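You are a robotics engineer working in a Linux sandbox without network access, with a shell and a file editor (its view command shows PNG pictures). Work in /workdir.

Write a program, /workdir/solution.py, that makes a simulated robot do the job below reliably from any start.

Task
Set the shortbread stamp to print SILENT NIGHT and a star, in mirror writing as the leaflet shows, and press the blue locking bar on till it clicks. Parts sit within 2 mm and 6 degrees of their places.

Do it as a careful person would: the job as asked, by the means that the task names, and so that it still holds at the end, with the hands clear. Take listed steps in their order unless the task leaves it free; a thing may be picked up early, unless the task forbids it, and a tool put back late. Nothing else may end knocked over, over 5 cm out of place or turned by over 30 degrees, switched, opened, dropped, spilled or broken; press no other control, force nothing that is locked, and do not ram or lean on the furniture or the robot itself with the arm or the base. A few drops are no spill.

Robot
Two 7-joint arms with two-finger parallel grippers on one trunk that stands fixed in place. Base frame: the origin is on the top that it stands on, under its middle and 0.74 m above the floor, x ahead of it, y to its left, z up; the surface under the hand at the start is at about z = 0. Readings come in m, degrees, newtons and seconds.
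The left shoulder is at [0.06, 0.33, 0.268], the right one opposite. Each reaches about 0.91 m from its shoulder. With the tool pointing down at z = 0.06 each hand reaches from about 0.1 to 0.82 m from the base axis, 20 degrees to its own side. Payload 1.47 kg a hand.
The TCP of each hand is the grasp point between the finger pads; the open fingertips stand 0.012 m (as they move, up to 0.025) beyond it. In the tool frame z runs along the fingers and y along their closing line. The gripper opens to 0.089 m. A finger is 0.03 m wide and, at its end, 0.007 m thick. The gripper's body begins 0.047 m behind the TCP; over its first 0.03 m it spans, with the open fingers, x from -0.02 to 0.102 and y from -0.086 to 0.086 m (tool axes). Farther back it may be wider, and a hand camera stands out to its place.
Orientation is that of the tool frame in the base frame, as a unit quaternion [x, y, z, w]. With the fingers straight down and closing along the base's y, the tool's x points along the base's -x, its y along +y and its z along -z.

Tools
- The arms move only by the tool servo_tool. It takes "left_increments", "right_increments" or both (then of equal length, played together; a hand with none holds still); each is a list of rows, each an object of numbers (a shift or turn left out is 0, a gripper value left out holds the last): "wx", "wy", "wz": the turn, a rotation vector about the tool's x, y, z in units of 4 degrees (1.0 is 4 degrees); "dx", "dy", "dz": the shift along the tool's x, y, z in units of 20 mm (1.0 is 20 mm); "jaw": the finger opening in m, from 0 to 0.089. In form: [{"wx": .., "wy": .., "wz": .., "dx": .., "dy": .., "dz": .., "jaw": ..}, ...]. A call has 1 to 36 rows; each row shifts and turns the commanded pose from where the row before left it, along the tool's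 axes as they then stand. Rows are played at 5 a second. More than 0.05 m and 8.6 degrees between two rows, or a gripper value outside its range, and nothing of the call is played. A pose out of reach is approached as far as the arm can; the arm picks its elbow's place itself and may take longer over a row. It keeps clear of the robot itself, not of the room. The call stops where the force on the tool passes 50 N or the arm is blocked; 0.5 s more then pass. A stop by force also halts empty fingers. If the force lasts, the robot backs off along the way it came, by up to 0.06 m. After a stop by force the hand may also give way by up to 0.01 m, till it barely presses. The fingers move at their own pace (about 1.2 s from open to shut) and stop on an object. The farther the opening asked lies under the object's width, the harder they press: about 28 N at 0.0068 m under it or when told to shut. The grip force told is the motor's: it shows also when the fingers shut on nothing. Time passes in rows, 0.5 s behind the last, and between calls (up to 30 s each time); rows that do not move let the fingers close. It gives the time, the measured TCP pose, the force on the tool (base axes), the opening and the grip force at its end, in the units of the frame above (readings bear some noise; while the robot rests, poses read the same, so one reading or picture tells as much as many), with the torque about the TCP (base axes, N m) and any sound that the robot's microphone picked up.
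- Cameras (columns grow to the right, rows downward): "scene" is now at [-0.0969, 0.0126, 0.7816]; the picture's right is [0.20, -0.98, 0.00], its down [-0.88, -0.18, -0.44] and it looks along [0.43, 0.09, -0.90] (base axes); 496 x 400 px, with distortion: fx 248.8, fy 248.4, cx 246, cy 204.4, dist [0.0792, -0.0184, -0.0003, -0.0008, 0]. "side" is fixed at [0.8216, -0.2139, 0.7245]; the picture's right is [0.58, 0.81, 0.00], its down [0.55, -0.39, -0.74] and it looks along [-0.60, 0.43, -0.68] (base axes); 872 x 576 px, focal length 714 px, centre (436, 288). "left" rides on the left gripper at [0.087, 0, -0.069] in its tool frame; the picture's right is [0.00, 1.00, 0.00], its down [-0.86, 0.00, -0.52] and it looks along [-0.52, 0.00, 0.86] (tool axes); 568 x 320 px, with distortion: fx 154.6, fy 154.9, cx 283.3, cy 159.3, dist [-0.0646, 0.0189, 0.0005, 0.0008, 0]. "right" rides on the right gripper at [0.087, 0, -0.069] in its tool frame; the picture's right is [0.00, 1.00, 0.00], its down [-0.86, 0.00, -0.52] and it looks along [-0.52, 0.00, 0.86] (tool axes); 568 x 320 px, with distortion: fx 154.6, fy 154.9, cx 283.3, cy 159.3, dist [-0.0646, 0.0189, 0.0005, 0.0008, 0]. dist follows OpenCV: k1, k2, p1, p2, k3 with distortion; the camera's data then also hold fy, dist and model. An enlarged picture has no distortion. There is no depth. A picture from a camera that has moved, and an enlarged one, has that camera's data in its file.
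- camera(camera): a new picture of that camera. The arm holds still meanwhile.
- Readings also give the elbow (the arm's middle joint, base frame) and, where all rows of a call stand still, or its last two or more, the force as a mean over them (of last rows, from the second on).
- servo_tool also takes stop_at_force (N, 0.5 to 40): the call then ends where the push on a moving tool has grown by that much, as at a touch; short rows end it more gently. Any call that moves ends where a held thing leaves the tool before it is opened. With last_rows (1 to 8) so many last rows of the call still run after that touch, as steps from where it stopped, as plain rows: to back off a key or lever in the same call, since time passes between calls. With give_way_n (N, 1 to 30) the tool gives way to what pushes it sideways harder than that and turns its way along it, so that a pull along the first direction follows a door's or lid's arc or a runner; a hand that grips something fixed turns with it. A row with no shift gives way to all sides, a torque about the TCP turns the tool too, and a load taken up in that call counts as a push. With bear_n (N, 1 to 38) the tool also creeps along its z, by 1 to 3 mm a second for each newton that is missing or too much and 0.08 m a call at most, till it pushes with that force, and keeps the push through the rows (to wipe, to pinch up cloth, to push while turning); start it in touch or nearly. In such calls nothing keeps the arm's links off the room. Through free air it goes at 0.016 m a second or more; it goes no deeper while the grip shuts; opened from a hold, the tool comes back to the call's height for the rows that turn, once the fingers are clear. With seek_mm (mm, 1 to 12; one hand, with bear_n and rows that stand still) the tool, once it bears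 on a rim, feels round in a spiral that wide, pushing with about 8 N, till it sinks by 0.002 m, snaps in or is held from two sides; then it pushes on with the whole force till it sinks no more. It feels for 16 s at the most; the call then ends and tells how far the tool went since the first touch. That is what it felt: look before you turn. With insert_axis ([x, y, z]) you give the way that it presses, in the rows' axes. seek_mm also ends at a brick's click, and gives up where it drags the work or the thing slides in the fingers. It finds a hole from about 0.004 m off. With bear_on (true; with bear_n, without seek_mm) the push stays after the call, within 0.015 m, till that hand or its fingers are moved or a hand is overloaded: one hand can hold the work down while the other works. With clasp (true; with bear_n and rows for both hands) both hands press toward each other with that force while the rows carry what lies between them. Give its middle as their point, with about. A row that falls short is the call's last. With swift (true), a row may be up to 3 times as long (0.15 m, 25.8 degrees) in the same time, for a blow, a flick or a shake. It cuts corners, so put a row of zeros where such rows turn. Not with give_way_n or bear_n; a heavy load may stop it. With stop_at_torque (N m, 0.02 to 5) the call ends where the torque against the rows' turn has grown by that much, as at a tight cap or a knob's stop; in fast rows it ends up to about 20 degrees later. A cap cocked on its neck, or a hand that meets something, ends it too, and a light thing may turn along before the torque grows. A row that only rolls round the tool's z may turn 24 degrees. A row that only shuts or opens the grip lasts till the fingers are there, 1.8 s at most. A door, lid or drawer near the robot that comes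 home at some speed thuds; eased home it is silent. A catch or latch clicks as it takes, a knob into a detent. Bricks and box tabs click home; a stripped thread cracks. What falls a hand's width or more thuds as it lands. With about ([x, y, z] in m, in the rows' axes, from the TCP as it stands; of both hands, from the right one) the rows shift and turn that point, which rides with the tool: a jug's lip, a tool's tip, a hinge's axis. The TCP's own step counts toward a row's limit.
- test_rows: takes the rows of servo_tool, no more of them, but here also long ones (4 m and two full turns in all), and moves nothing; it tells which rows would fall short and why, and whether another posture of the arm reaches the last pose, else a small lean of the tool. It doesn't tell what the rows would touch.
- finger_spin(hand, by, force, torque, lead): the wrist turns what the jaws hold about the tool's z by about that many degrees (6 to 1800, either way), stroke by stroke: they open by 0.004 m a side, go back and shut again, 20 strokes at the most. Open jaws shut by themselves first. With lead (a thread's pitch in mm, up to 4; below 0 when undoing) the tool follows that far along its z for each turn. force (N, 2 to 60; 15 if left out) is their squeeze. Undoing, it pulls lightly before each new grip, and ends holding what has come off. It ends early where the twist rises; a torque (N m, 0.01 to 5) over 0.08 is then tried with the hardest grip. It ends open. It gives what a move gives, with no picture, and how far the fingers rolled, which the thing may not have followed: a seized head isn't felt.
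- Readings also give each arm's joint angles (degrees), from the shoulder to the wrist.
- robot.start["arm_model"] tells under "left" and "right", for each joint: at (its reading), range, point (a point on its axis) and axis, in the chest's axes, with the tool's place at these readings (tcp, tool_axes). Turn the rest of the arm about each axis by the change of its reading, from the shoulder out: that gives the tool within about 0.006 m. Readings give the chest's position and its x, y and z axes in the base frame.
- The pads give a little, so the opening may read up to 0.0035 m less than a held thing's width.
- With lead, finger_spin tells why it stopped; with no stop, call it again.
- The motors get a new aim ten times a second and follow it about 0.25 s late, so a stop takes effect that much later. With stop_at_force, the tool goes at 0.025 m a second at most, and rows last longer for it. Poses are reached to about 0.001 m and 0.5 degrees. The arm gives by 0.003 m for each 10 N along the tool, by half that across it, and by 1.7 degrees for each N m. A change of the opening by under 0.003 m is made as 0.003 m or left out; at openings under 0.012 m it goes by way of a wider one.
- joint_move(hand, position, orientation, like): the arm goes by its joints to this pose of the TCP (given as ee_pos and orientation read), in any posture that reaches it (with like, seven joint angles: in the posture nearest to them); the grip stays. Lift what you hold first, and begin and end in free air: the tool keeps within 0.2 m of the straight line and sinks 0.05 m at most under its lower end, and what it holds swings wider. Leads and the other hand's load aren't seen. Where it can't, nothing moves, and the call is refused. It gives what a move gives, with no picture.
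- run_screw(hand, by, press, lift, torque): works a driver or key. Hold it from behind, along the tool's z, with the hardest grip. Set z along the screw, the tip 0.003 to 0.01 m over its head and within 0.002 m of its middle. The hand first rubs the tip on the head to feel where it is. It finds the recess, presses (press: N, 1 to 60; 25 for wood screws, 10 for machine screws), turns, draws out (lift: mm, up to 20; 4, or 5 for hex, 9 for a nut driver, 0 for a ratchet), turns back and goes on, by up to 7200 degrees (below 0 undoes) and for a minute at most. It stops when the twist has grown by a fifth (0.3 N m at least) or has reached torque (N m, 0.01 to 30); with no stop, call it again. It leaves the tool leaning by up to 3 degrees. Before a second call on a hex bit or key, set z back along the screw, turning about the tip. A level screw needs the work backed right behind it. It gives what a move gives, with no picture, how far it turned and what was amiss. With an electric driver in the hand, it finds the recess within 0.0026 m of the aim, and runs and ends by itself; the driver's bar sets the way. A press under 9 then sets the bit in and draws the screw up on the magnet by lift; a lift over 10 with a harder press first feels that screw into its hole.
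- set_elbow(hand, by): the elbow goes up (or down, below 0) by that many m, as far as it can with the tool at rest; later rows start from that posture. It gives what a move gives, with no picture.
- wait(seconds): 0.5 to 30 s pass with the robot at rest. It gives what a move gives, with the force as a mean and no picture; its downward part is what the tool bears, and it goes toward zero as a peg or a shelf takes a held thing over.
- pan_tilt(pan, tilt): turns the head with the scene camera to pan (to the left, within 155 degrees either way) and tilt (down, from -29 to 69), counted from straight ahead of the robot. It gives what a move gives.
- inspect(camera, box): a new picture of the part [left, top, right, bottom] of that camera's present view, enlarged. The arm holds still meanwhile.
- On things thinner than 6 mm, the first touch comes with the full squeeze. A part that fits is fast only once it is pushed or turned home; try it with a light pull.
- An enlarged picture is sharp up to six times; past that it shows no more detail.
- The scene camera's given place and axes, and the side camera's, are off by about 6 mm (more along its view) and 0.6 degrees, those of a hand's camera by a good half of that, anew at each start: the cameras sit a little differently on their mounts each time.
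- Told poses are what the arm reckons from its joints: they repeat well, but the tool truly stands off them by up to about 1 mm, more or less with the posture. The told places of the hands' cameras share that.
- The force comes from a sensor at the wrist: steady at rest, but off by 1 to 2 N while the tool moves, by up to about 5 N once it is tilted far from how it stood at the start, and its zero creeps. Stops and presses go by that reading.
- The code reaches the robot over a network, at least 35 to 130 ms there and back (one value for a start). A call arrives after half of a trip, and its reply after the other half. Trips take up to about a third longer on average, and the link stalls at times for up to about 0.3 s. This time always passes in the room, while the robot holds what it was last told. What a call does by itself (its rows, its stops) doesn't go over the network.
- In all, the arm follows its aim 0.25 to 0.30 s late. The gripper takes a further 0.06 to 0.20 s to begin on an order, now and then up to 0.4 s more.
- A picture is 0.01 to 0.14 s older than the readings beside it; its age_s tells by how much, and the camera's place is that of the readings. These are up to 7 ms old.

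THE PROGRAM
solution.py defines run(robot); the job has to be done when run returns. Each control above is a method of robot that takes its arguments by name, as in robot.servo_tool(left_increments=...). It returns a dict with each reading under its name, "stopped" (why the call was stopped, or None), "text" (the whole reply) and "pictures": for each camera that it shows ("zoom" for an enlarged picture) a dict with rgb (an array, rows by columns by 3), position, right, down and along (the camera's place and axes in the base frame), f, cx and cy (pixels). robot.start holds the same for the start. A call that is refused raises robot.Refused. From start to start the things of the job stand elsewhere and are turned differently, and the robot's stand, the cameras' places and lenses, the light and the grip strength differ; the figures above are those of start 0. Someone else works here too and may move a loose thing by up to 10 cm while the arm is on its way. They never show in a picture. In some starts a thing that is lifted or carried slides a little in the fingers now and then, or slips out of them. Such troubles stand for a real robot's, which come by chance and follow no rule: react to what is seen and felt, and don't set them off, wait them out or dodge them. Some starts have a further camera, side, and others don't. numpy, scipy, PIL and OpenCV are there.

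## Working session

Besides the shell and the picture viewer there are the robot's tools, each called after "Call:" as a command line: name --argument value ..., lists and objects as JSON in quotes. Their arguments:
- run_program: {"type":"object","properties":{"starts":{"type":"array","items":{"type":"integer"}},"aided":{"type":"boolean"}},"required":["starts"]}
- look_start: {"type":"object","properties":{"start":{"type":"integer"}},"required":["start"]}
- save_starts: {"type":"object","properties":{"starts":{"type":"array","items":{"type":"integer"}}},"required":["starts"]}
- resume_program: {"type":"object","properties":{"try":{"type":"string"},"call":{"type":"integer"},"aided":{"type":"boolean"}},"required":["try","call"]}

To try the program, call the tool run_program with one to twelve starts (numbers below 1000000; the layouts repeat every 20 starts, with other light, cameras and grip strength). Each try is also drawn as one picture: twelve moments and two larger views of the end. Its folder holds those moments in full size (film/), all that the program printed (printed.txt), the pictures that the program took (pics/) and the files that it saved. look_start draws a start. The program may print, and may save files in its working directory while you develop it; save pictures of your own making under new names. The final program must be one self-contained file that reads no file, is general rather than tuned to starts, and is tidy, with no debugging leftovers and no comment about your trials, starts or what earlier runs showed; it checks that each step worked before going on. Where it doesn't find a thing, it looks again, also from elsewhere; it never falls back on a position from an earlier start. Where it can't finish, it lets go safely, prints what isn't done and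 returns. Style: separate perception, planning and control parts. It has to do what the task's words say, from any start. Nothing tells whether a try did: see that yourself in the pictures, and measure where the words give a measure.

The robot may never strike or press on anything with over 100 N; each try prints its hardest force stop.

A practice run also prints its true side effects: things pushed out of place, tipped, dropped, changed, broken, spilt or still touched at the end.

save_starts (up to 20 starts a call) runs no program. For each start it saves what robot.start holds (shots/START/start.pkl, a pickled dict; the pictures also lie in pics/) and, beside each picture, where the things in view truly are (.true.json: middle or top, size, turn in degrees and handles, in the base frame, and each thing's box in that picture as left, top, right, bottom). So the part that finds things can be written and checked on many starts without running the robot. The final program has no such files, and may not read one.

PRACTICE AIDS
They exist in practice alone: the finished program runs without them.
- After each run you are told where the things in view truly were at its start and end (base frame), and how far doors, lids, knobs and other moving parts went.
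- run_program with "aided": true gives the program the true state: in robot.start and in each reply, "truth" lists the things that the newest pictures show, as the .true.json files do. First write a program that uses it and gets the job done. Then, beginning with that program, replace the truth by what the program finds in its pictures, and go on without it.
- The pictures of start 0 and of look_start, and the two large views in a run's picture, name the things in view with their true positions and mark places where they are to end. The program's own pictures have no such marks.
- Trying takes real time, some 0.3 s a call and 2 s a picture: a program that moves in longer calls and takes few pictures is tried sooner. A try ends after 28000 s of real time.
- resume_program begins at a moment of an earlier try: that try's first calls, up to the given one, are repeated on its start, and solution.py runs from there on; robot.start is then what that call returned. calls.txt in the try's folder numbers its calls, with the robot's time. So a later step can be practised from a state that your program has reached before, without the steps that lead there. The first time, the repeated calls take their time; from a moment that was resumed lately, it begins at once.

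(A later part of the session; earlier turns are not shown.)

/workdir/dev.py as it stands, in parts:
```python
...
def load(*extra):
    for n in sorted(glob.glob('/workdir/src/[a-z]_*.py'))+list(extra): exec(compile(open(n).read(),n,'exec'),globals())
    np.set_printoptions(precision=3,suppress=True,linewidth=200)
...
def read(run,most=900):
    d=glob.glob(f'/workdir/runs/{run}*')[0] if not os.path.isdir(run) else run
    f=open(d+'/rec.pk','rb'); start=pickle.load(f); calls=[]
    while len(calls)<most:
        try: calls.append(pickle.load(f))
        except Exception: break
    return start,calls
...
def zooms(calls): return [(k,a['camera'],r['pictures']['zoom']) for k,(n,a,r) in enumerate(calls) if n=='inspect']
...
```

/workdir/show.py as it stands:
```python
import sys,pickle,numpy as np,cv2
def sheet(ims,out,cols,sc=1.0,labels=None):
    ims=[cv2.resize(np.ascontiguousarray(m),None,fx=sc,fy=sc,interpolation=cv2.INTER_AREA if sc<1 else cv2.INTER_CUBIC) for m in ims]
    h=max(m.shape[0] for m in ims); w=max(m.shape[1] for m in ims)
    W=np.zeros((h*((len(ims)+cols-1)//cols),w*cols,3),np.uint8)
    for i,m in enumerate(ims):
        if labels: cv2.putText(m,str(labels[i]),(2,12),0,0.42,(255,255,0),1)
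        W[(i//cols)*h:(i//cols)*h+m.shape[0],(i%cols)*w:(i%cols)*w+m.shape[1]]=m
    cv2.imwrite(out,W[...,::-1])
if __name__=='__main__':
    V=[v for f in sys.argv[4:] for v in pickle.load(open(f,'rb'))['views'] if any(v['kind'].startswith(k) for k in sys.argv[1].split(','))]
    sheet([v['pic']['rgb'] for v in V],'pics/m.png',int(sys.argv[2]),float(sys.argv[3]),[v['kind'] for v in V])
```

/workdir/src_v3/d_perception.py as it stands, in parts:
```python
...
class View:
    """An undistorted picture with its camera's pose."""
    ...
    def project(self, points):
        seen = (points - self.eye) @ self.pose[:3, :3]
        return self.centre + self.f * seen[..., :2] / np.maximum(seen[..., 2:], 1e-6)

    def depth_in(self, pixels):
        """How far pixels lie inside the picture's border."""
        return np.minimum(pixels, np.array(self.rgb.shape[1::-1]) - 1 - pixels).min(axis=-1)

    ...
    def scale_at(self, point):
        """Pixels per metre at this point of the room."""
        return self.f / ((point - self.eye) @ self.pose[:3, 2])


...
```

Call:
run_program --starts '[102,103,104,105,106,107,109,110,111,113,114,115]'

```text
start 102: the program ran to its end; ended at 429 s after 305 calls; force stops 0; side effects: none; picture: runs/022_start102/film.png
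truly, at the start (base frame, m): stamp plate middle [0.265, 0.05, 0.024], turned -90.0 degrees; letter s tile middle [0.132, -0.17, 0.011], turned 79.0 degrees; letter i tile middle [0.34, 0.361, 0.021], turned 170.0 degrees; letter l tile middle [0.248, 0.18, 0.021], turned 67.0 degrees; letter e tile middle [0.401, 0.262, 0.021], turned -11.0 degrees; letter n tile middle [0.257, -0.161, 0.021], turned 31.0 degrees; letter t tile middle [0.383, -0.068, 0.021], turned 21.0 degrees; letter n tile middle [0.271, -0.269, 0.021], turned 137.0 degrees; letter i tile middle [0.224, 0.312, 0.021], turned -111.0 degrees; letter g tile middle [0.303, -0.164, 0.021], turned -96.0 degrees; letter h tile middle [0.316, 0.292, 0.021], turned -79.0 degrees; letter t tile middle [0.171, -0.037, 0.021], turned 122.0 degrees; star tile middle [0.392, -0.205, 0.021], turned 55.0 degrees; locking bar middle [0.411, 0.13, 0.022], turned 76.0 degrees; letter j tile middle [0.334, -0.09, 0.021], turned -175.0 degrees; letter y tile middle [0.272, -0.206, 0.021], turned -10.0 degrees
truly, at the end (base frame, m): stamp plate middle [0.265, 0.05, 0.024], turned -90.0 degrees; letter s tile middle [0.301, -0.02, 0.031], turned 90.0 degrees; letter i tile middle [0.301, 0.008, 0.031], turned 90.0 degrees; letter l tile middle [0.301, 0.035, 0.031], turned -90.0 degrees; letter e tile middle [0.301, 0.064, 0.031], turned -90.0 degrees; letter n tile middle [0.301, 0.092, 0.031], turned 90.0 degrees; letter t tile middle [0.301, 0.12, 0.031], turned -90.0 degrees; letter n tile middle [0.229, -0.02, 0.031], turned 90.0 degrees; letter i tile middle [0.229, 0.008, 0.031], turned -90.0 degrees; letter g tile middle [0.229, 0.036, 0.031], turned -90.0 degrees; letter h tile middle [0.23, 0.064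, 0.031], turned -90.0 degrees; letter t tile middle [0.229, 0.092, 0.031], turned -90.0 degrees; star tile middle [0.229, 0.12, 0.031], turned 90.0 degrees; locking bar middle [0.265, 0.05, 0.033], turned 90.0 degrees; letter y tile middle [0.272, -0.206, 0.021], turned -10.0 degrees
The stamp is set and its bar has clicked home.
wall 698 cpu 44

start 103: the program ran to its end; ended at 562 s after 399 calls; force stops 0; side effects: none; picture: runs/022_start103/film.png
truly, at the start (base frame, m): stamp plate middle [0.244, 0.012, 0.024], turned 4.0 degrees; letter s tile middle [0.148, -0.118, 0.015], turned -87.0 degrees; letter i tile middle [0.176, 0.302, 0.021], turned -164.0 degrees; letter l tile middle [0.262, 0.191, 0.021], turned 62.0 degrees; letter e tile middle [0.415, 0.241, 0.021], turned -126.0 degrees; letter n tile middle [0.424, -0.229, 0.021], turned -79.0 degrees; letter t tile middle [0.406, 0.165, 0.021], turned 98.0 degrees; letter n tile middle [0.374, -0.19, 0.021], turned 175.0 degrees; letter i tile middle [0.317, 0.296, 0.021], turned -34.0 degrees; letter g tile middle [0.43, -0.086, 0.021], turned -12.0 degrees; letter h tile middle [0.336, 0.376, 0.021], turned 105.0 degrees; letter t tile middle [0.275, 0.388, 0.021], turned -108.0 degrees; star tile middle [0.227, -0.125, 0.021], turned 171.0 degrees; locking bar middle [0.4, 0.051, 0.025], turned -91.0 degrees; letter j tile middle [0.33, -0.088, 0.021], turned -177.0 degrees; shortbread stamp leaflet middle [0.578, -0.026, 0.133], turned -89.0 degrees
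truly, at the end (base frame, m): stamp plate middle [0.244, 0.012, 0.024], turned 4.0 degrees; letter s tile middle [0.312, 0.053, 0.031], turned 4.0 degrees; letter i tile middle [0.288, -0.021, 0.031], turned -176.0 degrees; letter l tile middle [0.255, 0.048, 0.031], turned 4.0 degrees; letter e tile middle [0.228, 0.047, 0.031], turned 4.0 degrees; letter n tile middle [0.316, -0.019, 0.031], turned 4.0 degrees; letter t tile middle [0.172, 0.043, 0.031], turned 4.0 degrees; letter n tile middle [0.199, 0.045, 0.031], turned -176.0 degrees; letter i tile middle [0.284, 0.05, 0.031], turned 4.0 degrees; letter g tile middle [0.261, -0.023, 0.031], turned 4.0 degrees; letter h tile middle [0.233, -0.025, 0.031], turned 4.0 degrees; letter t tile middle [0.205, -0.027, 0.031], turned 4.0 degrees; star tile middle [0.176, -0.029, 0.031], turned -176.0 degrees; locking bar middle [0.244, 0.012, 0.033], turned 4.0 degrees; letter y tile middle [0.266, -0.202, 0.021], turned -12.0 degrees
Trouble: the right arm did not get through: stopped (right hand): the held thing left the tool; the commanded pose is now the measured one.
Trouble: the left arm did not get through: stopped in row 3 (left hand): the held thing left the tool; the commanded pose is now the measured one.
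The stamp is set and its bar has clicked home.
wall 892 cpu 72

start 104: the program ran to its end; ended at 488 s after 334 calls; force stops 0; side effects: none; picture: runs/022_start104/film.png
truly, at the start (base frame, m): stamp plate middle [0.223, 0.073, 0.024], turned -173.0 degrees; letter s tile middle [0.349, -0.247, 0.021], turned 171.0 degrees; letter i tile middle [0.282, 0.354, 0.021], turned 13.0 degrees; letter l tile middle [0.219, 0.177, 0.021], turned 11.0 degrees; letter e tile middle [0.391, 0.173, 0.021], turned 62.0 degrees; letter n tile middle [0.296, -0.277, 0.021], turned -113.0 degrees; letter t tile middle [0.384, 0.119, 0.021], turned -176.0 degrees; letter n tile middle [0.37, -0.199, 0.021], turned 86.0 degrees; letter i tile middle [0.387, 0.279, 0.021], turned -137.0 degrees; letter g tile middle [0.315, -0.046, 0.021], turned 141.0 degrees; letter h tile middle [0.241, 0.416, 0.015], turned -13.0 degrees; letter t tile middle [0.277, 0.294, 0.021], turned -28.0 degrees; star tile middle [0.13, -0.135, 0.01], turned -17.0 degrees; locking bar middle [0.407, -0.057, 0.021], turned 103.0 degrees; shortbread stamp leaflet middle [0.579, 0.043, 0.133], turned -90.0 degrees; green work board middle [0.305, 0.05, 0.009], turned -90.0 degrees
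truly, at the end (base frame, m): stamp plate middle [0.222, 0.073, 0.024], turned -173.0 degrees; letter s tile middle [0.157, 0.028, 0.031], turned -173.0 degrees; letter i tile middle [0.176, 0.103, 0.031], turned 7.0 degrees; letter l tile middle [0.213, 0.035, 0.031], turned -173.0 degrees; letter e tile middle [0.241, 0.039, 0.031], turned -173.0 degrees; letter n tile middle [0.269, 0.043, 0.031], turned 7.0 degrees; letter t tile middle [0.297, 0.045, 0.031], turned -173.0 degrees; letter n tile middle [0.149, 0.1, 0.031], turned -173.0 degrees; letter i tile middle [0.185, 0.032, 0.031], turned -173.0 degrees; letter g tile middle [0.204, 0.107, 0.031], turned -172.0 degrees; letter h tile middle [0.232, 0.11, 0.031], turned 7.0 degrees; letter t tile middle [0.26, 0.114, 0.031], turned -172.0 degrees; star tile middle [0.288, 0.118, 0.031], turned -173.0 degrees; locking bar middle [0.222, 0.073, 0.033], turned 7.0 degrees; letter y tile middle [0.272, -0.206, 0.021], turned -10.0 degrees
The stamp is set and its bar has clicked home.
wall 764 cpu 47

start 105: the program ran to its end; ended at 927 s after 707 calls; force stops 1, the hardest at 50 N; side effects: none; picture: runs/022_start105/film.png
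truly, at the start (base frame, m): stamp plate middle [0.266, 0.006, 0.024], turned -90.0 degrees; letter s tile middle [0.343, -0.285, 0.021], turned 105.0 degrees; letter i tile middle [0.34, 0.271, 0.021], turned -26.0 degrees; letter l tile middle [0.15, 0.183, 0.015], turned 65.0 degrees; letter e tile middle [0.411, 0.17, 0.021], turned -47.0 degrees; letter n tile middle [0.337, -0.227, 0.021], turned 54.0 degrees; letter t tile middle [0.417, 0.107, 0.021], turned 50.0 degrees; letter n tile middle [0.372, -0.339, 0.021], turned 87.0 degrees; letter i tile middle [0.276, 0.31, 0.021], turned 111.0 degrees; letter g tile middle [0.348, -0.176, 0.021], turned -67.0 degrees; letter h tile middle [0.156, 0.223, 0.017], turned 45.0 degrees; letter t tile middle [0.384, 0.247, 0.021], turned -161.0 degrees; star tile middle [0.198, -0.298, 0.021], turned 37.0 degrees; locking bar middle [0.413, -0.063, 0.023], turned -81.0 degrees; letter j tile middle [0.335, -0.134, 0.021], turned -175.0 degrees; letter y tile middle [0.273, -0.25, 0.021], turned -10.0 degrees
truly, at the end (base frame, m): stamp plate middle [0.267, 0.006, 0.024], turned -90.0 degrees; letter s tile middle [0.303, -0.064, 0.031], turned 90.0 degrees; letter i tile middle [0.303, -0.035, 0.031], turned -90.0 degrees; letter l tile middle [0.303, -0.008, 0.031], turned -90.0 degrees; letter e tile middle [0.303, 0.021, 0.031], turned -90.0 degrees; letter n tile middle [0.303, 0.048, 0.031], turned 90.0 degrees; letter t tile middle [0.251, 0.037, 0.036], turned 104.0 degrees; letter n tile middle [0.231, -0.064, 0.031], turned 90.0 degrees; letter i tile middle [0.231, -0.035, 0.031], turned 90.0 degrees; letter g tile middle [0.231, -0.008, 0.031], turned -89.0 degrees; letter h tile middle [0.231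, 0.021, 0.031], turned -90.0 degrees; letter t tile middle [0.303, 0.076, 0.031], turned -90.0 degrees; star tile middle [0.231, 0.076, 0.031], turned 90.0 degrees; locking bar middle [0.413, -0.064, 0.023], turned -81.0 degrees; letter y tile middle [0.274, -0.25, 0.021], turned -10.0 degrees
Trouble: a tile is not where it was.
Trouble: the left arm did not get through: stopped in row 1 (left hand): the held thing left the tool; the commanded pose is now the measured one.
Trouble: the right arm did not get through: stopped (right hand): the held thing left the tool; the commanded pose is now the measured one.
Trouble: the part would not go into its place.
Trouble: the right arm did not get through: it fell short.
Trouble: the right arm did not get through: stopped in row 3 (right hand): the force on the tool passed its limit at 50 N (the readings are from after the stop); the commanded pose is now the measured one.
Trouble: no way was found to set T.
Trouble: no way was found to set T.
Trouble: no way was found to set T.
Trouble: no way was found to set T.
Trouble: no way was found to set T.
Trouble: no way was found to set T.
Trouble: no way was found to set T.
Trouble: no way was found to set T.
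Not done: the bar is not locked. Tiles that are not set: T.
wall 1456 cpu 160

start 106: the program ran to its end; ended at 728 s after 474 calls; force stops 0; side effects: none; picture: runs/022_start106/film.png
truly, at the start (base frame, m): stamp plate middle [0.248, -0.044, 0.024], turned -92.0 degrees; letter s tile middle [0.309, -0.344, 0.021], turned 112.0 degrees; letter i tile middle [0.236, 0.269, 0.021], turned 85.0 degrees; letter l tile middle [0.145, 0.215, 0.015], turned -2.0 degrees; letter e tile middle [0.387, 0.167, 0.021], turned 1.0 degrees; letter n tile middle [0.312, -0.426, 0.01], turned -123.0 degrees; letter t tile middle [0.33, 0.119, 0.021], turned 88.0 degrees; letter n tile middle [0.188, -0.371, 0.021], turned -138.0 degrees; letter i tile middle [0.234, 0.139, 0.021], turned 37.0 degrees; letter g tile middle [0.293, -0.254, 0.021], turned -60.0 degrees; letter h tile middle [0.32, 0.221, 0.021], turned -26.0 degrees; letter t tile middle [0.159, 0.12, 0.021], turned 75.0 degrees; star tile middle [0.194, -0.324, 0.021], turned -17.0 degrees; locking bar middle [0.383, -0.049, 0.025], turned -92.0 degrees; shortbread stamp leaflet middle [0.566, -0.055, 0.133], turned -92.0 degrees; green work board middle [0.288, -0.045, 0.009], turned -92.0 degrees
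truly, at the end (base frame, m): stamp plate middle [0.25, -0.042, 0.024], turned -92.0 degrees; letter s tile middle [0.284, -0.113, 0.031], turned -92.0 degrees; letter i tile middle [0.213, -0.083, 0.031], turned 88.0 degrees; letter l tile middle [0.285, -0.057, 0.031], turned -92.0 degrees; letter e tile middle [0.287, -0.029, 0.031], turned -92.0 degrees; letter n tile middle [0.287, -0.001, 0.031], turned 88.0 degrees; letter t tile middle [0.216, 0.001, 0.031], turned -92.0 degrees; letter n tile middle [0.212, -0.111, 0.031], turned -92.0 degrees; letter i tile middle [0.285, -0.085, 0.031], turned 88.0 degrees; letter g tile middle [0.213, -0.055, 0.031], turned -92.0 degrees; letter h tile middle [0.215, -0.027, 0.031], turned -92.0 degrees; letter t tile middle [0.289, 0.027, 0.031], turned -92.0 degrees; star tile middle [0.216, 0.029, 0.031], turned 88.0 degrees; locking bar middle [0.25, -0.042, 0.033], turned -92.0 degrees; letter y tile middle [0.247, -0.3, 0.021], turned -12.0 degrees; letter j tile middle [0.313, -0.186, 0.021], turned -177.0 degrees
Trouble: a tile is not where it was.
Trouble: a tile is not where it was.
Trouble: the left arm did not get through: stopped in row 3 (left hand): the held thing left the tool; the commanded pose is now the measured one.
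The stamp is set and its bar has clicked home.
wall 1117 cpu 103

start 107: the program ran to its end; ended at 552 s after 398 calls; force stops 0; side effects: none; picture: runs/022_start107/film.png
truly, at the start (base frame, m): stamp plate middle [0.249, -0.052, 0.024], turned -90.0 degrees; letter s tile middle [0.43, -0.304, 0.021], turned 46.0 degrees; letter i tile middle [0.385, 0.202, 0.021], turned 12.0 degrees; letter l tile middle [0.169, 0.203, 0.021], turned 44.0 degrees; letter e tile middle [0.438, 0.049, 0.021], turned 64.0 degrees; letter n tile middle [0.177, -0.245, 0.021], turned 35.0 degrees; letter t tile middle [0.363, 0.016, 0.021], turned -113.0 degrees; letter n tile middle [0.272, -0.359, 0.021], turned -84.0 degrees; letter i tile middle [0.234, 0.143, 0.021], turned 48.0 degrees; letter g tile middle [0.284, -0.252, 0.021], turned 142.0 degrees; letter h tile middle [0.138, 0.129, 0.011], turned -80.0 degrees; letter t tile middle [0.242, 0.087, 0.021], turned 114.0 degrees; star tile middle [0.135, -0.156, 0.011], turned 63.0 degrees; locking bar middle [0.409, -0.115, 0.023], turned -81.0 degrees; shortbread stamp leaflet middle [0.57, -0.05, 0.133], turned -90.0 degrees; green work board middle [0.305, -0.054, 0.009], turned -90.0 degrees
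truly, at the end (base frame, m): stamp plate middle [0.25, -0.054, 0.024], turned -89.0 degrees; letter s tile middle [0.287, -0.124, 0.031], turned 90.0 degrees; letter i tile middle [0.286, -0.096, 0.031], turned -89.0 degrees; letter l tile middle [0.286, -0.068, 0.031], turned -89.0 degrees; letter e tile middle [0.285, -0.039, 0.031], turned -90.0 degrees; letter n tile middle [0.286, -0.012, 0.031], turned 90.0 degrees; letter t tile middle [0.285, 0.016, 0.031], turned -90.0 degrees; letter n tile middle [0.214, -0.125, 0.031], turned -89.0 degrees; letter i tile middle [0.214, -0.096, 0.031], turned -89.0 degrees; letter g tile middle [0.214, -0.069, 0.031], turned -90.0 degrees; letter h tile middle [0.213, -0.04, 0.031], turned -89.0 degrees; letter t tile middle [0.214, -0.012, 0.031], turned -89.0 degrees; star tile middle [0.213, 0.015, 0.031], turned 91.0 degrees; locking bar middle [0.25, -0.054, 0.033], turned -89.0 degrees; letter y tile middle [0.273, -0.31, 0.021], turned -10.0 degrees; letter o tile middle [0.273, -0.194, 0.021], turned -172.0 degrees
Trouble: a tile is not where it was.
The stamp is set and its bar has clicked home.
wall 894 cpu 62

start 109: the program ran to its end; ended at 528 s after 369 calls; force stops 0; side effects: none; picture: runs/022_start109/film.png
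truly, at the start (base frame, m): stamp plate middle [0.222, -0.072, 0.024], turned -159.0 degrees; letter s tile middle [0.279, -0.39, 0.021], turned 134.0 degrees; letter i tile middle [0.255, 0.088, 0.021], turned 49.0 degrees; letter l tile middle [0.149, 0.188, 0.015], turned 83.0 degrees; letter e tile middle [0.395, 0.113, 0.021], turned 88.0 degrees; letter n tile middle [0.197, -0.336, 0.021], turned 168.0 degrees; letter t tile middle [0.365, 0.06, 0.021], turned -21.0 degrees; letter n tile middle [0.443, -0.271, 0.021], turned -51.0 degrees; letter i tile middle [0.139, 0.135, 0.011], turned -104.0 degrees; letter g tile middle [0.294, -0.253, 0.021], turned -18.0 degrees; letter h tile middle [0.278, 0.241, 0.021], turned -126.0 degrees; letter t tile middle [0.332, 0.237, 0.021], turned 94.0 degrees; star tile middle [0.194, -0.428, 0.011], turned 170.0 degrees; locking bar middle [0.4, -0.05, 0.025], turned -90.0 degrees; shortbread stamp leaflet middle [0.57, -0.05, 0.133], turned -90.0 degrees; green work board middle [0.305, -0.05, 0.009], turned -90.0 degrees
truly, at the end (base frame, m): stamp plate middle [0.223, -0.071, 0.024], turned -160.0 degrees; letter s tile middle [0.17, -0.13, 0.031], turned -159.0 degrees; letter i tile middle [0.197, -0.119, 0.031], turned 20.0 degrees; letter l tile middle [0.223, -0.11, 0.031], turned -160.0 degrees; letter e tile middle [0.249, -0.1, 0.031], turned -160.0 degrees; letter n tile middle [0.145, -0.062, 0.031], turned -159.0 degrees; letter t tile middle [0.25, -0.023, 0.031], turned -160.0 degrees; letter n tile middle [0.275, -0.09, 0.031], turned 20.0 degrees; letter i tile middle [0.171, -0.053, 0.031], turned -160.0 degrees; letter g tile middle [0.198, -0.042, 0.031], turned -160.0 degrees; letter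 h tile middle [0.224, -0.033, 0.031], turned -160.0 degrees; letter t tile middle [0.301, -0.081, 0.031], turned -160.0 degrees; star tile middle [0.277, -0.014, 0.031], turned -160.0 degrees; locking bar middle [0.223, -0.071, 0.033], turned 20.0 degrees; letter y tile middle [0.272, -0.306, 0.021], turned -10.0 degrees; letter o tile middle [0.272, -0.19, 0.021], turned -172.0 degrees
The stamp is set and its bar has clicked home.
wall 845 cpu 54

start 110: the program ran to its end; ended at 1556 s after 900 calls; force stops 0; side effects: none; picture: runs/022_start110/film.png
truly, at the start (base frame, m): stamp plate middle [0.265, 0.0, 0.024], turned -90.0 degrees; letter s tile middle [0.339, -0.346, 0.021], turned 134.0 degrees; letter i tile middle [0.166, 0.249, 0.021], turned 39.0 degrees; letter l tile middle [0.174, 0.194, 0.021], turned -177.0 degrees; letter e tile middle [0.382, 0.184, 0.021], turned 47.0 degrees; letter n tile middle [0.276, -0.212, 0.021], turned -9.0 degrees; letter t tile middle [0.318, 0.14, 0.021], turned -89.0 degrees; letter n tile middle [0.201, -0.264, 0.021], turned -98.0 degrees; letter i tile middle [0.211, 0.264, 0.021], turned 41.0 degrees; letter g tile middle [0.434, -0.217, 0.021], turned 93.0 degrees; letter h tile middle [0.217, 0.217, 0.021], turned 88.0 degrees; letter t tile middle [0.253, 0.311, 0.021], turned 122.0 degrees; star tile middle [0.139, -0.186, 0.01], turned 176.0 degrees; locking bar middle [0.4, 0.0, 0.025], turned -90.0 degrees; letter j tile middle [0.334, -0.14, 0.021], turned -175.0 degrees; letter o tile middle [0.272, -0.14, 0.021], turned -172.0 degrees
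truly, at the end (base frame, m): stamp plate middle [0.265, 0.0, 0.024], turned -90.0 degrees; letter s tile middle [0.301, -0.07, 0.031], turned -90.0 degrees; letter i tile middle [0.302, -0.042, 0.031], turned -90.0 degrees; letter l tile middle [0.302, -0.014, 0.031], turned -90.0 degrees; letter e tile middle [0.301, 0.014, 0.031], turned -90.0 degrees; letter n tile middle [0.301, 0.042, 0.031], turned 91.0 degrees; letter t tile middle [0.301, 0.07, 0.031], turned -90.0 degrees; letter n tile middle [0.201, -0.264, 0.021], turned -98.0 degrees; letter i tile middle [0.211, 0.264, 0.021], turned 41.0 degrees; letter g tile middle [0.229, -0.014, 0.031], turned -90.0 degrees; letter h tile middle [0.229, 0.014, 0.031], turned 90.0 degrees; letter t tile middle [0.253, 0.311, 0.021], turned 122.0 degrees; star tile middle [0.21, -0.149, 0.02], turned 180.0 degrees; locking bar middle [0.4, 0.0, 0.025], turned -90.0 degrees; letter o tile middle [0.272, -0.14, 0.021], turned -172.0 degrees; letter y tile middle [0.272, -0.256, 0.021], turned -10.0 degrees
Trouble: the work is not getting on.
Trouble: the work is not getting on.
.load_boxes.at(self.pose))
           ~~~~~~~~~~~~^^^^^^^^^^^^^^^^^^^^^^^^^^^^^^^^^^^^^^^^^^^^^^^^^^^^^^^^^^^^^^^^^^^^^^^^^^
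  File "solution.py", line 1727, in enlarge
    picture = self.link.call("inspect", camera=self.name, box=box)["pictures"]["zoom"]
              ~~~~~~~~~~~~~~^^^^^^^^^^^^^^^^^^^^^^^^^^^^^^^^^^^^^^
  File "solution.py", line 1569, in call
    reply = getattr(self.robot, control)(**arguments)
  File "solution.py", line 2218, in call
    if s._n > 900: raise RuntimeError('too many calls')
                   ^^^^^^^^^^^^^^^^^^^^^^^^^^^^^^^^^^^^
RuntimeError: too many calls

wall 2089 cpu 198

start 111: the program ran to its end; ended at 489 s after 336 calls; force stops 0; side effects: none; picture: runs/022_start111/film.png
truly, at the start (base frame, m): stamp plate middle [0.267, 0.061, 0.024], turned -90.0 degrees; letter s tile middle [0.14, -0.121, 0.01], turned 159.0 degrees; letter i tile middle [0.316, 0.333, 0.021], turned 55.0 degrees; letter l tile middle [0.173, 0.309, 0.021], turned 178.0 degrees; letter e tile middle [0.32, 0.268, 0.021], turned 160.0 degrees; letter n tile middle [0.378, -0.215, 0.021], turned -19.0 degrees; letter t tile middle [0.336, 0.201, 0.021], turned -85.0 degrees; letter n tile middle [0.232, -0.25, 0.021], turned -47.0 degrees; letter i tile middle [0.242, 0.376, 0.021], turned -1.0 degrees; letter g tile middle [0.407, -0.138, 0.021], turned -110.0 degrees; letter h tile middle [0.277, 0.199, 0.021], turned 6.0 degrees; letter t tile middle [0.38, 0.339, 0.021], turned 96.0 degrees; star tile middle [0.307, -0.251, 0.021], turned -110.0 degrees; locking bar middle [0.412, 0.159, 0.022], turned 80.0 degrees; letter j tile middle [0.337, -0.079, 0.021], turned -175.0 degrees; shortbread stamp leaflet middle [0.575, 0.063, 0.133], turned -88.0 degrees
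truly, at the end (base frame, m): stamp plate middle [0.266, 0.061, 0.024], turned -90.0 degrees; letter s tile middle [0.301, -0.008, 0.031], turned -90.0 degrees; letter i tile middle [0.301, 0.02, 0.031], turned -90.0 degrees; letter l tile middle [0.301, 0.048, 0.031], turned -90.0 degrees; letter e tile middle [0.302, 0.075, 0.031], turned -90.0 degrees; letter n tile middle [0.301, 0.103, 0.031], turned 90.0 degrees; letter t tile middle [0.302, 0.131, 0.031], turned -90.0 degrees; letter n tile middle [0.23, -0.008, 0.031], turned -90.0 degrees; letter i tile middle [0.229, 0.019, 0.031], turned -90.0 degrees; letter g tile middle [0.229, 0.047, 0.031], turned -89.0 degrees; letter h tile middle [0.229, 0.076, 0.031], turned -90.0 degrees; letter t tile middle [0.229, 0.104, 0.031], turned -90.0 degrees; star tile middle [0.229, 0.131, 0.031], turned -90.0 degrees; locking bar middle [0.266, 0.061, 0.033], turned 90.0 degrees; letter y tile middle [0.276, -0.195, 0.021], turned -10.0 degrees
The stamp is set and its bar has clicked home.
wall 815 cpu 48

start 113: the program ran to its end; ended at 522 s after 359 calls; force stops 0; side effects: none; picture: runs/022_start113/film.png
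truly, at the start (base frame, m): stamp plate middle [0.263, 0.142, 0.024], turned -91.0 degrees; letter s tile middle [0.302, -0.182, 0.021], turned 120.0 degrees; letter i tile middle [0.246, 0.331, 0.021], turned -70.0 degrees; letter l tile middle [0.2, 0.361, 0.021], turned 29.0 degrees; letter e tile middle [0.395, 0.33, 0.021], turned -10.0 degrees; letter n tile middle [0.19, -0.135, 0.021], turned 87.0 degrees; letter t tile middle [0.289, 0.264, 0.021], turned -3.0 degrees; letter n tile middle [0.407, -0.183, 0.021], turned 92.0 degrees; letter i tile middle [0.378, 0.371, 0.021], turned 180.0 degrees; letter g tile middle [0.424, -0.036, 0.021], turned 121.0 degrees; letter h tile middle [0.298, 0.439, 0.021], turned -64.0 degrees; letter t tile middle [0.343, 0.451, 0.021], turned 170.0 degrees; star tile middle [0.138, -0.012, 0.01], turned -147.0 degrees; locking bar middle [0.419, 0.124, 0.025], turned 99.0 degrees; shortbread stamp leaflet middle [0.576, 0.195, 0.133], turned -92.0 degrees; letter j tile middle [0.33, -0.013, 0.021], turned -177.0 degrees
truly, at the end (base frame, m): stamp plate middle [0.263, 0.142, 0.024], turned -91.0 degrees; letter s tile middle [0.298, 0.07, 0.031], turned 89.0 degrees; letter i tile middle [0.227, 0.1, 0.031], turned -91.0 degrees; letter l tile middle [0.3, 0.127, 0.031], turned -92.0 degrees; letter e tile middle [0.3, 0.155, 0.031], turned -92.0 degrees; letter n tile middle [0.226, 0.072, 0.031], turned 90.0 degrees; letter t tile middle [0.301, 0.211, 0.031], turned -91.0 degrees; letter n tile middle [0.301, 0.183, 0.031], turned 89.0 degrees; letter i tile middle [0.299, 0.099, 0.031], turned 89.0 degrees; letter g tile middle [0.227, 0.129, 0.031], turned -92.0 degrees; letter h tile middle [0.228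, 0.157, 0.031], turned -91.0 degrees; letter t tile middle [0.229, 0.184, 0.031], turned -91.0 degrees; star tile middle [0.229, 0.212, 0.031], turned -91.0 degrees; locking bar middle [0.263, 0.142, 0.033], turned 89.0 degrees
The stamp is set and its bar has clicked home.
wall 862 cpu 72

start 114: the program ran to its end; ended at 514 s after 356 calls; force stops 0; side effects: none; picture: runs/022_start114/film.png
truly, at the start (base frame, m): stamp plate middle [0.22, 0.118, 0.024], turned -93.0 degrees; letter s tile middle [0.156, -0.051, 0.017], turned -135.0 degrees; letter i tile middle [0.221, 0.265, 0.021], turned 12.0 degrees; letter l tile middle [0.177, 0.29, 0.021], turned -33.0 degrees; letter e tile middle [0.315, 0.102, 0.021], turned -137.0 degrees; letter n tile middle [0.258, -0.291, 0.021], turned 51.0 degrees; letter t tile middle [0.408, 0.238, 0.021], turned -151.0 degrees; letter n tile middle [0.167, -0.222, 0.021], turned 171.0 degrees; letter i tile middle [0.393, 0.303, 0.021], turned 116.0 degrees; letter g tile middle [0.344, 0.031, 0.021], turned -141.0 degrees; letter h tile middle [0.306, 0.365, 0.021], turned -142.0 degrees; letter t tile middle [0.314, 0.294, 0.021], turned 43.0 degrees; star tile middle [0.235, -0.145, 0.021], turned -174.0 degrees; locking bar middle [0.4, 0.05, 0.025], turned -90.0 degrees; shortbread stamp leaflet middle [0.581, -0.004, 0.133], turned -89.0 degrees; letter j tile middle [0.334, -0.09, 0.021], turned -175.0 degrees
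truly, at the end (base frame, m): stamp plate middle [0.22, 0.117, 0.024], turned -93.0 degrees; letter s tile middle [0.253, 0.046, 0.031], turned -93.0 degrees; letter i tile middle [0.182, 0.077, 0.031], turned 87.0 degrees; letter l tile middle [0.255, 0.102, 0.031], turned -92.0 degrees; letter e tile middle [0.257, 0.129, 0.031], turned -93.0 degrees; letter n tile middle [0.181, 0.049, 0.031], turned -93.0 degrees; letter t tile middle [0.26, 0.185, 0.031], turned -93.0 degrees; letter n tile middle [0.258, 0.158, 0.031], turned -93.0 degrees; letter i tile middle [0.254, 0.074, 0.031], turned 87.0 degrees; letter g tile middle [0.184, 0.105, 0.031], turned -92.0 degrees; letter h tile middle [0.185, 0.133, 0.031], turned 87.0 degrees; letter t tile middle [0.186, 0.161, 0.031], turned -93.0 degrees; star tile middle [0.187, 0.189, 0.031], turned -93.0 degrees; locking bar middle [0.22, 0.117, 0.033], turned -93.0 degrees; letter y tile middle [0.272, -0.206, 0.021], turned -10.0 degrees
The stamp is set and its bar has clicked home.
wall 851 cpu 55

start 115: the program ran to its end; ended at 465 s after 319 calls; force stops 0; side effects: none; picture: runs/022_start115/film.png
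truly, at the start (base frame, m): stamp plate middle [0.222, 0.05, 0.024], turned 150.0 degrees; letter s tile middle [0.282, -0.281, 0.021], turned 25.0 degrees; letter i tile middle [0.25, 0.426, 0.01], turned 75.0 degrees; letter l tile middle [0.198, 0.209, 0.021], turned -135.0 degrees; letter e tile middle [0.33, 0.222, 0.021], turned 94.0 degrees; letter n tile middle [0.183, -0.288, 0.021], turned -163.0 degrees; letter t tile middle [0.418, 0.174, 0.021], turned -16.0 degrees; letter n tile middle [0.326, -0.261, 0.021], turned -167.0 degrees; letter i tile middle [0.419, 0.288, 0.021], turned -144.0 degrees; letter g tile middle [0.389, -0.116, 0.021], turned 138.0 degrees; letter h tile middle [0.31, 0.344, 0.021], turned -172.0 degrees; letter t tile middle [0.309, 0.273, 0.021], turned 86.0 degrees; star tile middle [0.257, -0.146, 0.021], turned 176.0 degrees; locking bar middle [0.4, 0.05, 0.025], turned -90.0 degrees; shortbread stamp leaflet middle [0.573, 0.118, 0.133], turned -93.0 degrees; letter j tile middle [0.334, -0.09, 0.021], turned -175.0 degrees
truly, at the end (base frame, m): stamp plate middle [0.222, 0.05, 0.024], turned 150.0 degrees; letter s tile middle [0.143, 0.054, 0.031], turned -30.0 degrees; letter i tile middle [0.204, 0.103, 0.031], turned 150.0 degrees; letter l tile middle [0.192, 0.026, 0.031], turned 150.0 degrees; letter e tile middle [0.217, 0.013, 0.031], turned 150.0 degrees; letter n tile middle [0.18, 0.116, 0.031], turned -30.0 degrees; letter t tile middle [0.277, 0.061, 0.031], turned 150.0 degrees; letter n tile middle [0.24, -0.002, 0.031], turned 150.0 degrees; letter i tile middle [0.168, 0.04, 0.031], turned 150.0 degrees; letter g tile middle [0.228, 0.088, 0.031], turned 150.0 degrees; letter h tile middle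 [0.252, 0.075, 0.031], turned 150.0 degrees; letter t tile middle [0.266, -0.015, 0.031], turned 150.0 degrees; star tile middle [0.301, 0.047, 0.031], turned 150.0 degrees; locking bar middle [0.222, 0.05, 0.033], turned -30.0 degrees; letter y tile middle [0.272, -0.206, 0.021], turned -10.0 degrees
The stamp is set and its bar has clicked home.
wall 749 cpu 47
```

```bash
cd /workdir && (Q=direct_move python3 trace.py 022_start105 > /tmp/t105.txt 2>&1 &  Q=direct_move python3 trace.py 022_start110 > /tmp/t110.txt 2>&1; wait); grep -n "" /tmp/t105.txt | awk -F: '$1>0' | cut -d: -f2- | awk '$1>=370' | cut -c1-210 | head -70; echo; awk '$1>=190' /tmp/t110.txt | cut -c1-200 | head -40
```

```text
373  512s track_held [ 0.5 -0.7 -0.5 -0.  -0.5  0. ]
377  517s feel_toward l short 6.6 stopped in row 5 (left
378  520s feel_in l True [ 0.1 -0.2 -0.3] gap 18.9
381  523s track_plate s0.84 n161 [1.  0.4 0. ]
381  523s turning_move * (199 -299 10.0 | h-142 t0) pick (201 -300 48 | y-52 r-0 p30) w18 down (319 -298 50 | y-60 r-0 p20) tile (321 -302 12.1 | h-150 t10)
384  535s track_tile * (199 -299 10.0 | h-142 t0) [ 0.6 -1.5 -0.7]
398  552s track_tile * (320 -300 10.0 | h-150 t0) [-0.2  0.3  0.1]
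405  560s track_held [ 0.8  0.2 -1.8 -0.1 -0.1  0.1]
410  566s feel_toward r short 17.7 stopped in row 2 (righ
410  566s feel_in r False [-0.6  5.  15.5] gap 18.9
412  568s track_held [ 0.2 -0.1 -0.3 -0.   0.2  0.1]
417  573s feel_toward r short 16.9 stopped in row 3 (righ
417  573s feel_in r False [-0.1  2.8 15.2] gap 18.9
419  575s track_held [ 0.1  0.2  0.2 -0.   0.1  0. ]
424  580s feel_toward r short 16.8 stopped in row 3 (righ
424  580s feel_in r False [ 0.3  0.3 15.3] gap 18.9
425  581s >>> Trouble: the part would not go into its place.
450  607s find_bar (412 -63 18.1 | h99 t5)
450  607s find_tiles *JOY doubtful [] clutter 2
454  621s track_tile * (321 -301 10.0 | h-150 t0) [0.7 0.1 0.6]
461  629s track_held [ 0.3  0.1 -0.5 -0.  -0.   0.1]
466  634s feel_toward r short 18.5 stopped in row 3 (righ
466  634s feel_in r False [ 0.8  1.5 16.9] gap 18.9
468  635s track_held [-0.1 -0.2 -0.1 -0.   0.1  0. ]
473  640s feel_toward r short 18.9 stopped in row 1 (righ
473  640s feel_in r False [-0.6  4.5 16.8] gap 18.9
475  642s track_held [-0.   0.1 -0.3 -0.  -0.1 -0. ]
479  646s >>> Trouble: the right arm did not get through: it fell short.
506  674s find_bar (413 -62 12.6 | h98 t4)
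506  674s find_tiles *JOY doubtful [] clutter 2
510  691s track_tile * (322 -301 10.0 | h-150 t0) [0.9 0.2 0.3]
517  699s track_held [ 0.1  0.4 -0.5 -0.1 -0.1  0.1]
518  699s track_plate s0.94 n180 [-0.3  1.6  0.2]
521  704s >>> Trouble: the right arm did not get through: stopped in row 3 (right hand): the force on the tool passed its limit at 50 N (the readings are from after the stop); the commanded pose is now the meas
547  731s find_bar (412 -63 16.1 | h99 t5)
547  731s find_tiles *JOY doubtful [] clutter 2
551  745s track_tile * (322 -301 10.0 | h-149 t0) [0.7 0.3 0.4]
558  753s track_held [-0.2  0.3 -0.2 -0.   0.3  0.1]
562  758s feel_in r True [-0.1  0.6 -0.2] gap 18.9
565  761s >>> Trouble: no way was found to set T.
585  778s find_bar (412 -63 18.0 | h99 t5)
585  778s find_tiles JOY doubtful [] clutter 2
585  778s >>> Trouble: no way was found to set T.
605  800s find_bar (412 -63 15.7 | h99 t6)
605  800s find_tiles JOY doubtful [] clutter 2
605  800s >>> Trouble: no way was found to set T.
625  824s find_bar (412 -63 16.0 | h99 t5)
625  824s find_tiles JOY doubtful [] clutter 2
625  824s >>> Trouble: no way was found to set T.
645  847s find_bar (412 -63 17.7 | h99 t6)
645  847s find_tiles JOY doubtful [] clutter 2
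645  847s >>> Trouble: no way was found to set T.
665  869s find_bar (412 -63 15.6 | h99 t5)
665  869s find_tiles JOY doubtful [] clutter 2
665  869s >>> Trouble: no way was found to set T.
685  892s find_bar (413 -62 13.9 | h98 t2)
685  892s find_tiles JOY doubtful [] clutter 2
685  892s >>> Trouble: no way was found to set T.
705  916s find_bar (412 -64 16.8 | h99 t5)
705  916s find_tiles JOY doubtful [] clutter 2
705  916s >>> Trouble: no way was found to set T.
707  927s >>> Not done: the bar is not locked. Tiles that are not set: T.

196  295s track_held [ 0.3  0.7  0.7 -0.  -0.1  0. ]
200  301s feel_toward r short 6.5 stopped in row 5 (righ
201  304s feel_in r True [0.2 0.3 0.5] gap 18.7
206  309s track_tile H (219 217 10.0 | h87 t0) [-0.4  1.3  0.8]
213  317s track_held [ 0.4 -0.6  0.4  0.   0.   0.1]
217  324s feel_in r True [0.3 0.5 0.2] gap 18.7
220  327s turning_move None (150 -187 11.7 | h173 t98) pick (149 -187 31 | y-4 r-0 p22) w24 down (217 -150 41 | y-0 r0 p19) tile (220 -150 22.2 | h180 t101)
223  332s track_tile None (150 -187 11.7 | h173 t98) [ 0.1 -0.1  0. ]
237  355s study_tile [ 210. -150.   20.] -> None (221 -150 21.8 | h177 t99)
237  355s turning_move None (221 -150 21.8 | h177 t99) pick (213 -150 39 | y-1 r-0 p6) w24 down (211 -150 39 | y-0 r0 p4) tile (220 -150 22.2 | h180 t101)
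239  365s track_tile None (221 -150 21.8 | h177 t99) [ 0.1  0.1 -0. ]
253  385s study_tile [ 210. -150.   20.] -> None (221 -150 21.8 | h177 t99)
253  385s turning_move None (221 -150 21.8 | h177 t99) pick (213 -150 39 | y-0 r-0 p6) w24 down (211 -150 39 | y-0 r0 p4) tile (220 -150 22.2 | h180 t101)
255  394s track_tile None (221 -150 21.8 | h177 t99) [ 0.1  0.4 -0. ]
269  414s study_tile [ 210. -150.   20.] -> None (220 -150 21.8 | h177 t99)
269  414s turning_move None (220 -150 21.8 | h177 t99) pick (213 -150 39 | y0 r-1 p6) w24 down (211 -150 39 | y-0 r0 p4) tile (220 -150 22.2 | h180 t101)
271  423s track_tile None (220 -150 21.8 | h177 t99) [0.  0.5 0. ]
285  443s study_tile [ 210. -150.   20.] -> None (221 -150 21.9 | h176 t99)
285  443s turning_move None (221 -150 21.9 | h176 t99) pick (213 -150 39 | y0 r-1 p6) w24 down (211 -150 39 | y-0 r0 p4) tile (220 -150 22.2 | h180 t101)
287  452s track_tile None (221 -150 21.9 | h176 t99) [0.1 0.6 0. ]
301  472s study_tile [ 210. -150.   20.] -> None (220 -150 21.8 | h178 t99)
301  472s turning_move None (220 -150 21.8 | h178 t99) pick (212 -150 39 | y-1 r-0 p6) w24 down (211 -150 39 | y-0 r0 p4) tile (220 -150 22.2 | h180 t101)
303  482s track_tile None (220 -150 21.8 | h178 t99) [ 0.   0.6 -0. ]
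317  502s study_tile [ 210. -150.   20.] -> None (220 -150 21.8 | h177 t99)
317  502s turning_move None (220 -150 21.8 | h177 t99) pick (212 -150 39 | y-0 r-0 p6) w24 down (211 -150 39 | y-0 r0 p4) tile (220 -150 22.2 | h180 t101)
319  512s track_tile None (220 -150 21.8 | h177 t99) [ 0.1  0.3 -0. ]
333  532s study_tile [ 210. -150.   20.] -> None (221 -150 21.8 | h178 t99)
333  532s turning_move None (221 -150 21.8 | h178 t99) pick (213 -150 39 | y0 r-0 p6) w24 down (211 -150 39 | y-0 r0 p4) tile (220 -150 22.2 | h180 t101)
335  542s track_tile None (221 -150 21.8 | h178 t99) [ 0.  -0.1 -0. ]
349  562s study_tile [ 210. -150.   20.] -> None (220 -151 21.8 | h177 t99)
349  562s turning_move None (220 -151 21.8 | h177 t99) pick (212 -150 39 | y-1 r-0 p6) w24 down (211 -150 39 | y-0 r0 p4) tile (220 -150 22.2 | h180 t101)
351  571s track_tile None (220 -151 21.8 | h177 t99) [ 0.   0.2 -0. ]
365  591s study_tile [ 210. -150.   20.] -> None (220 -150 21.8 | h178 t99)
365  591s turning_move None (220 -150 21.8 | h178 t99) pick (212 -150 39 | y-1 r-0 p6) w24 down (211 -150 39 | y-0 r0 p4) tile (220 -150 22.2 | h180 t101)
367  600s track_tile None (220 -150 21.8 | h178 t99) [0.1 0.2 0. ]
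381  620s study_tile [ 210. -150.   20.] -> None (220 -150 21.9 | h175 t99)
381  620s turning_move None (220 -150 21.9 | h175 t99) pick (212 -150 39 | y-0 r-1 p6) w24 down (211 -150 39 | y-0 r0 p4) tile (220 -150 22.2 | h180 t101)
383  629s track_tile None (220 -150 21.9 | h175 t99) [0.  0.2 0. ]
397  649s study_tile [ 210. -150.   20.] -> None (221 -150 21.8 | h178 t99)
397  649s turning_move None (221 -150 21.8 | h178 t99) pick (213 -150 39 | y0 r-0 p6) w24 down (211 -150 39 | y-0 r0 p4) tile (220 -150 22.2 | h180 t101)
```

```bash
cd /workdir && awk '$1>=325 && $1<372' /tmp/t105.txt | cut -c1-170 | head -20; python3 - <<'E'
import dev; dev.load(); from dev import *
st,calls=read('022_start105'); z=[x for x in zooms(calls) if 425<=x[0]<=450]
print([(k,c[0]) for k,c,p in z])
ims=[]
for k,c,p in z:
    v=View(p); px=v.project(np.array([0.251,0.037,0.036]))
    if v.depth_in(px)>20:
        im=p['rgb'].copy(); x,y=px.astype(int); r=int(0.06*v.scale_at(np.array([0.251,0.037,0.036])))
        im=cv2.getRectSubPix(im,(2*r,2*r),(float(x),float(y))); ims.append((cv2.resize(im,(320,320),interpolation=cv2.INTER_CUBIC),str(k)))
sheet([i for i,_ in ims],'pics/m.png',4,1,[l for _,l in ims])
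E
```

```text
329  458s feel_toward l short 2.9 stopped in row 9 (left
335  462s track_tile H (301 152 10.0 | h90 t0) [-0.3  0.3  0. ]
342  470s track_held [ 0.6 -0.6 -0.5 -0.  -0.8  0.1]
346  477s feel_toward l short 6.4 stopped in row 5 (left
347  480s feel_in l True [ 0.1 -0.2 -0.5] gap 18.9
350  483s turning_move I (276 308 10.0 | h110 t0) pick (288 313 42 | y20 r0 p0) w18 down (310 286 42 | y30 r0 p-0) tile (300 280 10.0 | h120 t0)
352  487s track_tile I (276 308 10.0 | h110 t0) [ 0.3 -0.3  0.3]
366  504s track_tile I (301 280 10.0 | h120 t0) [-0.4 -0.5 -0.1]
[(431, 'r'), (432, 'r'), (434, 'r'), (435, 'r'), (436, 'r'), (437, 'r'), (438, 'r'), (439, 'r'), (444, 'l'), (445, 'l'), (446, 'l'), (447, 'l'), (448, 'l'), (449, 'l')]
```

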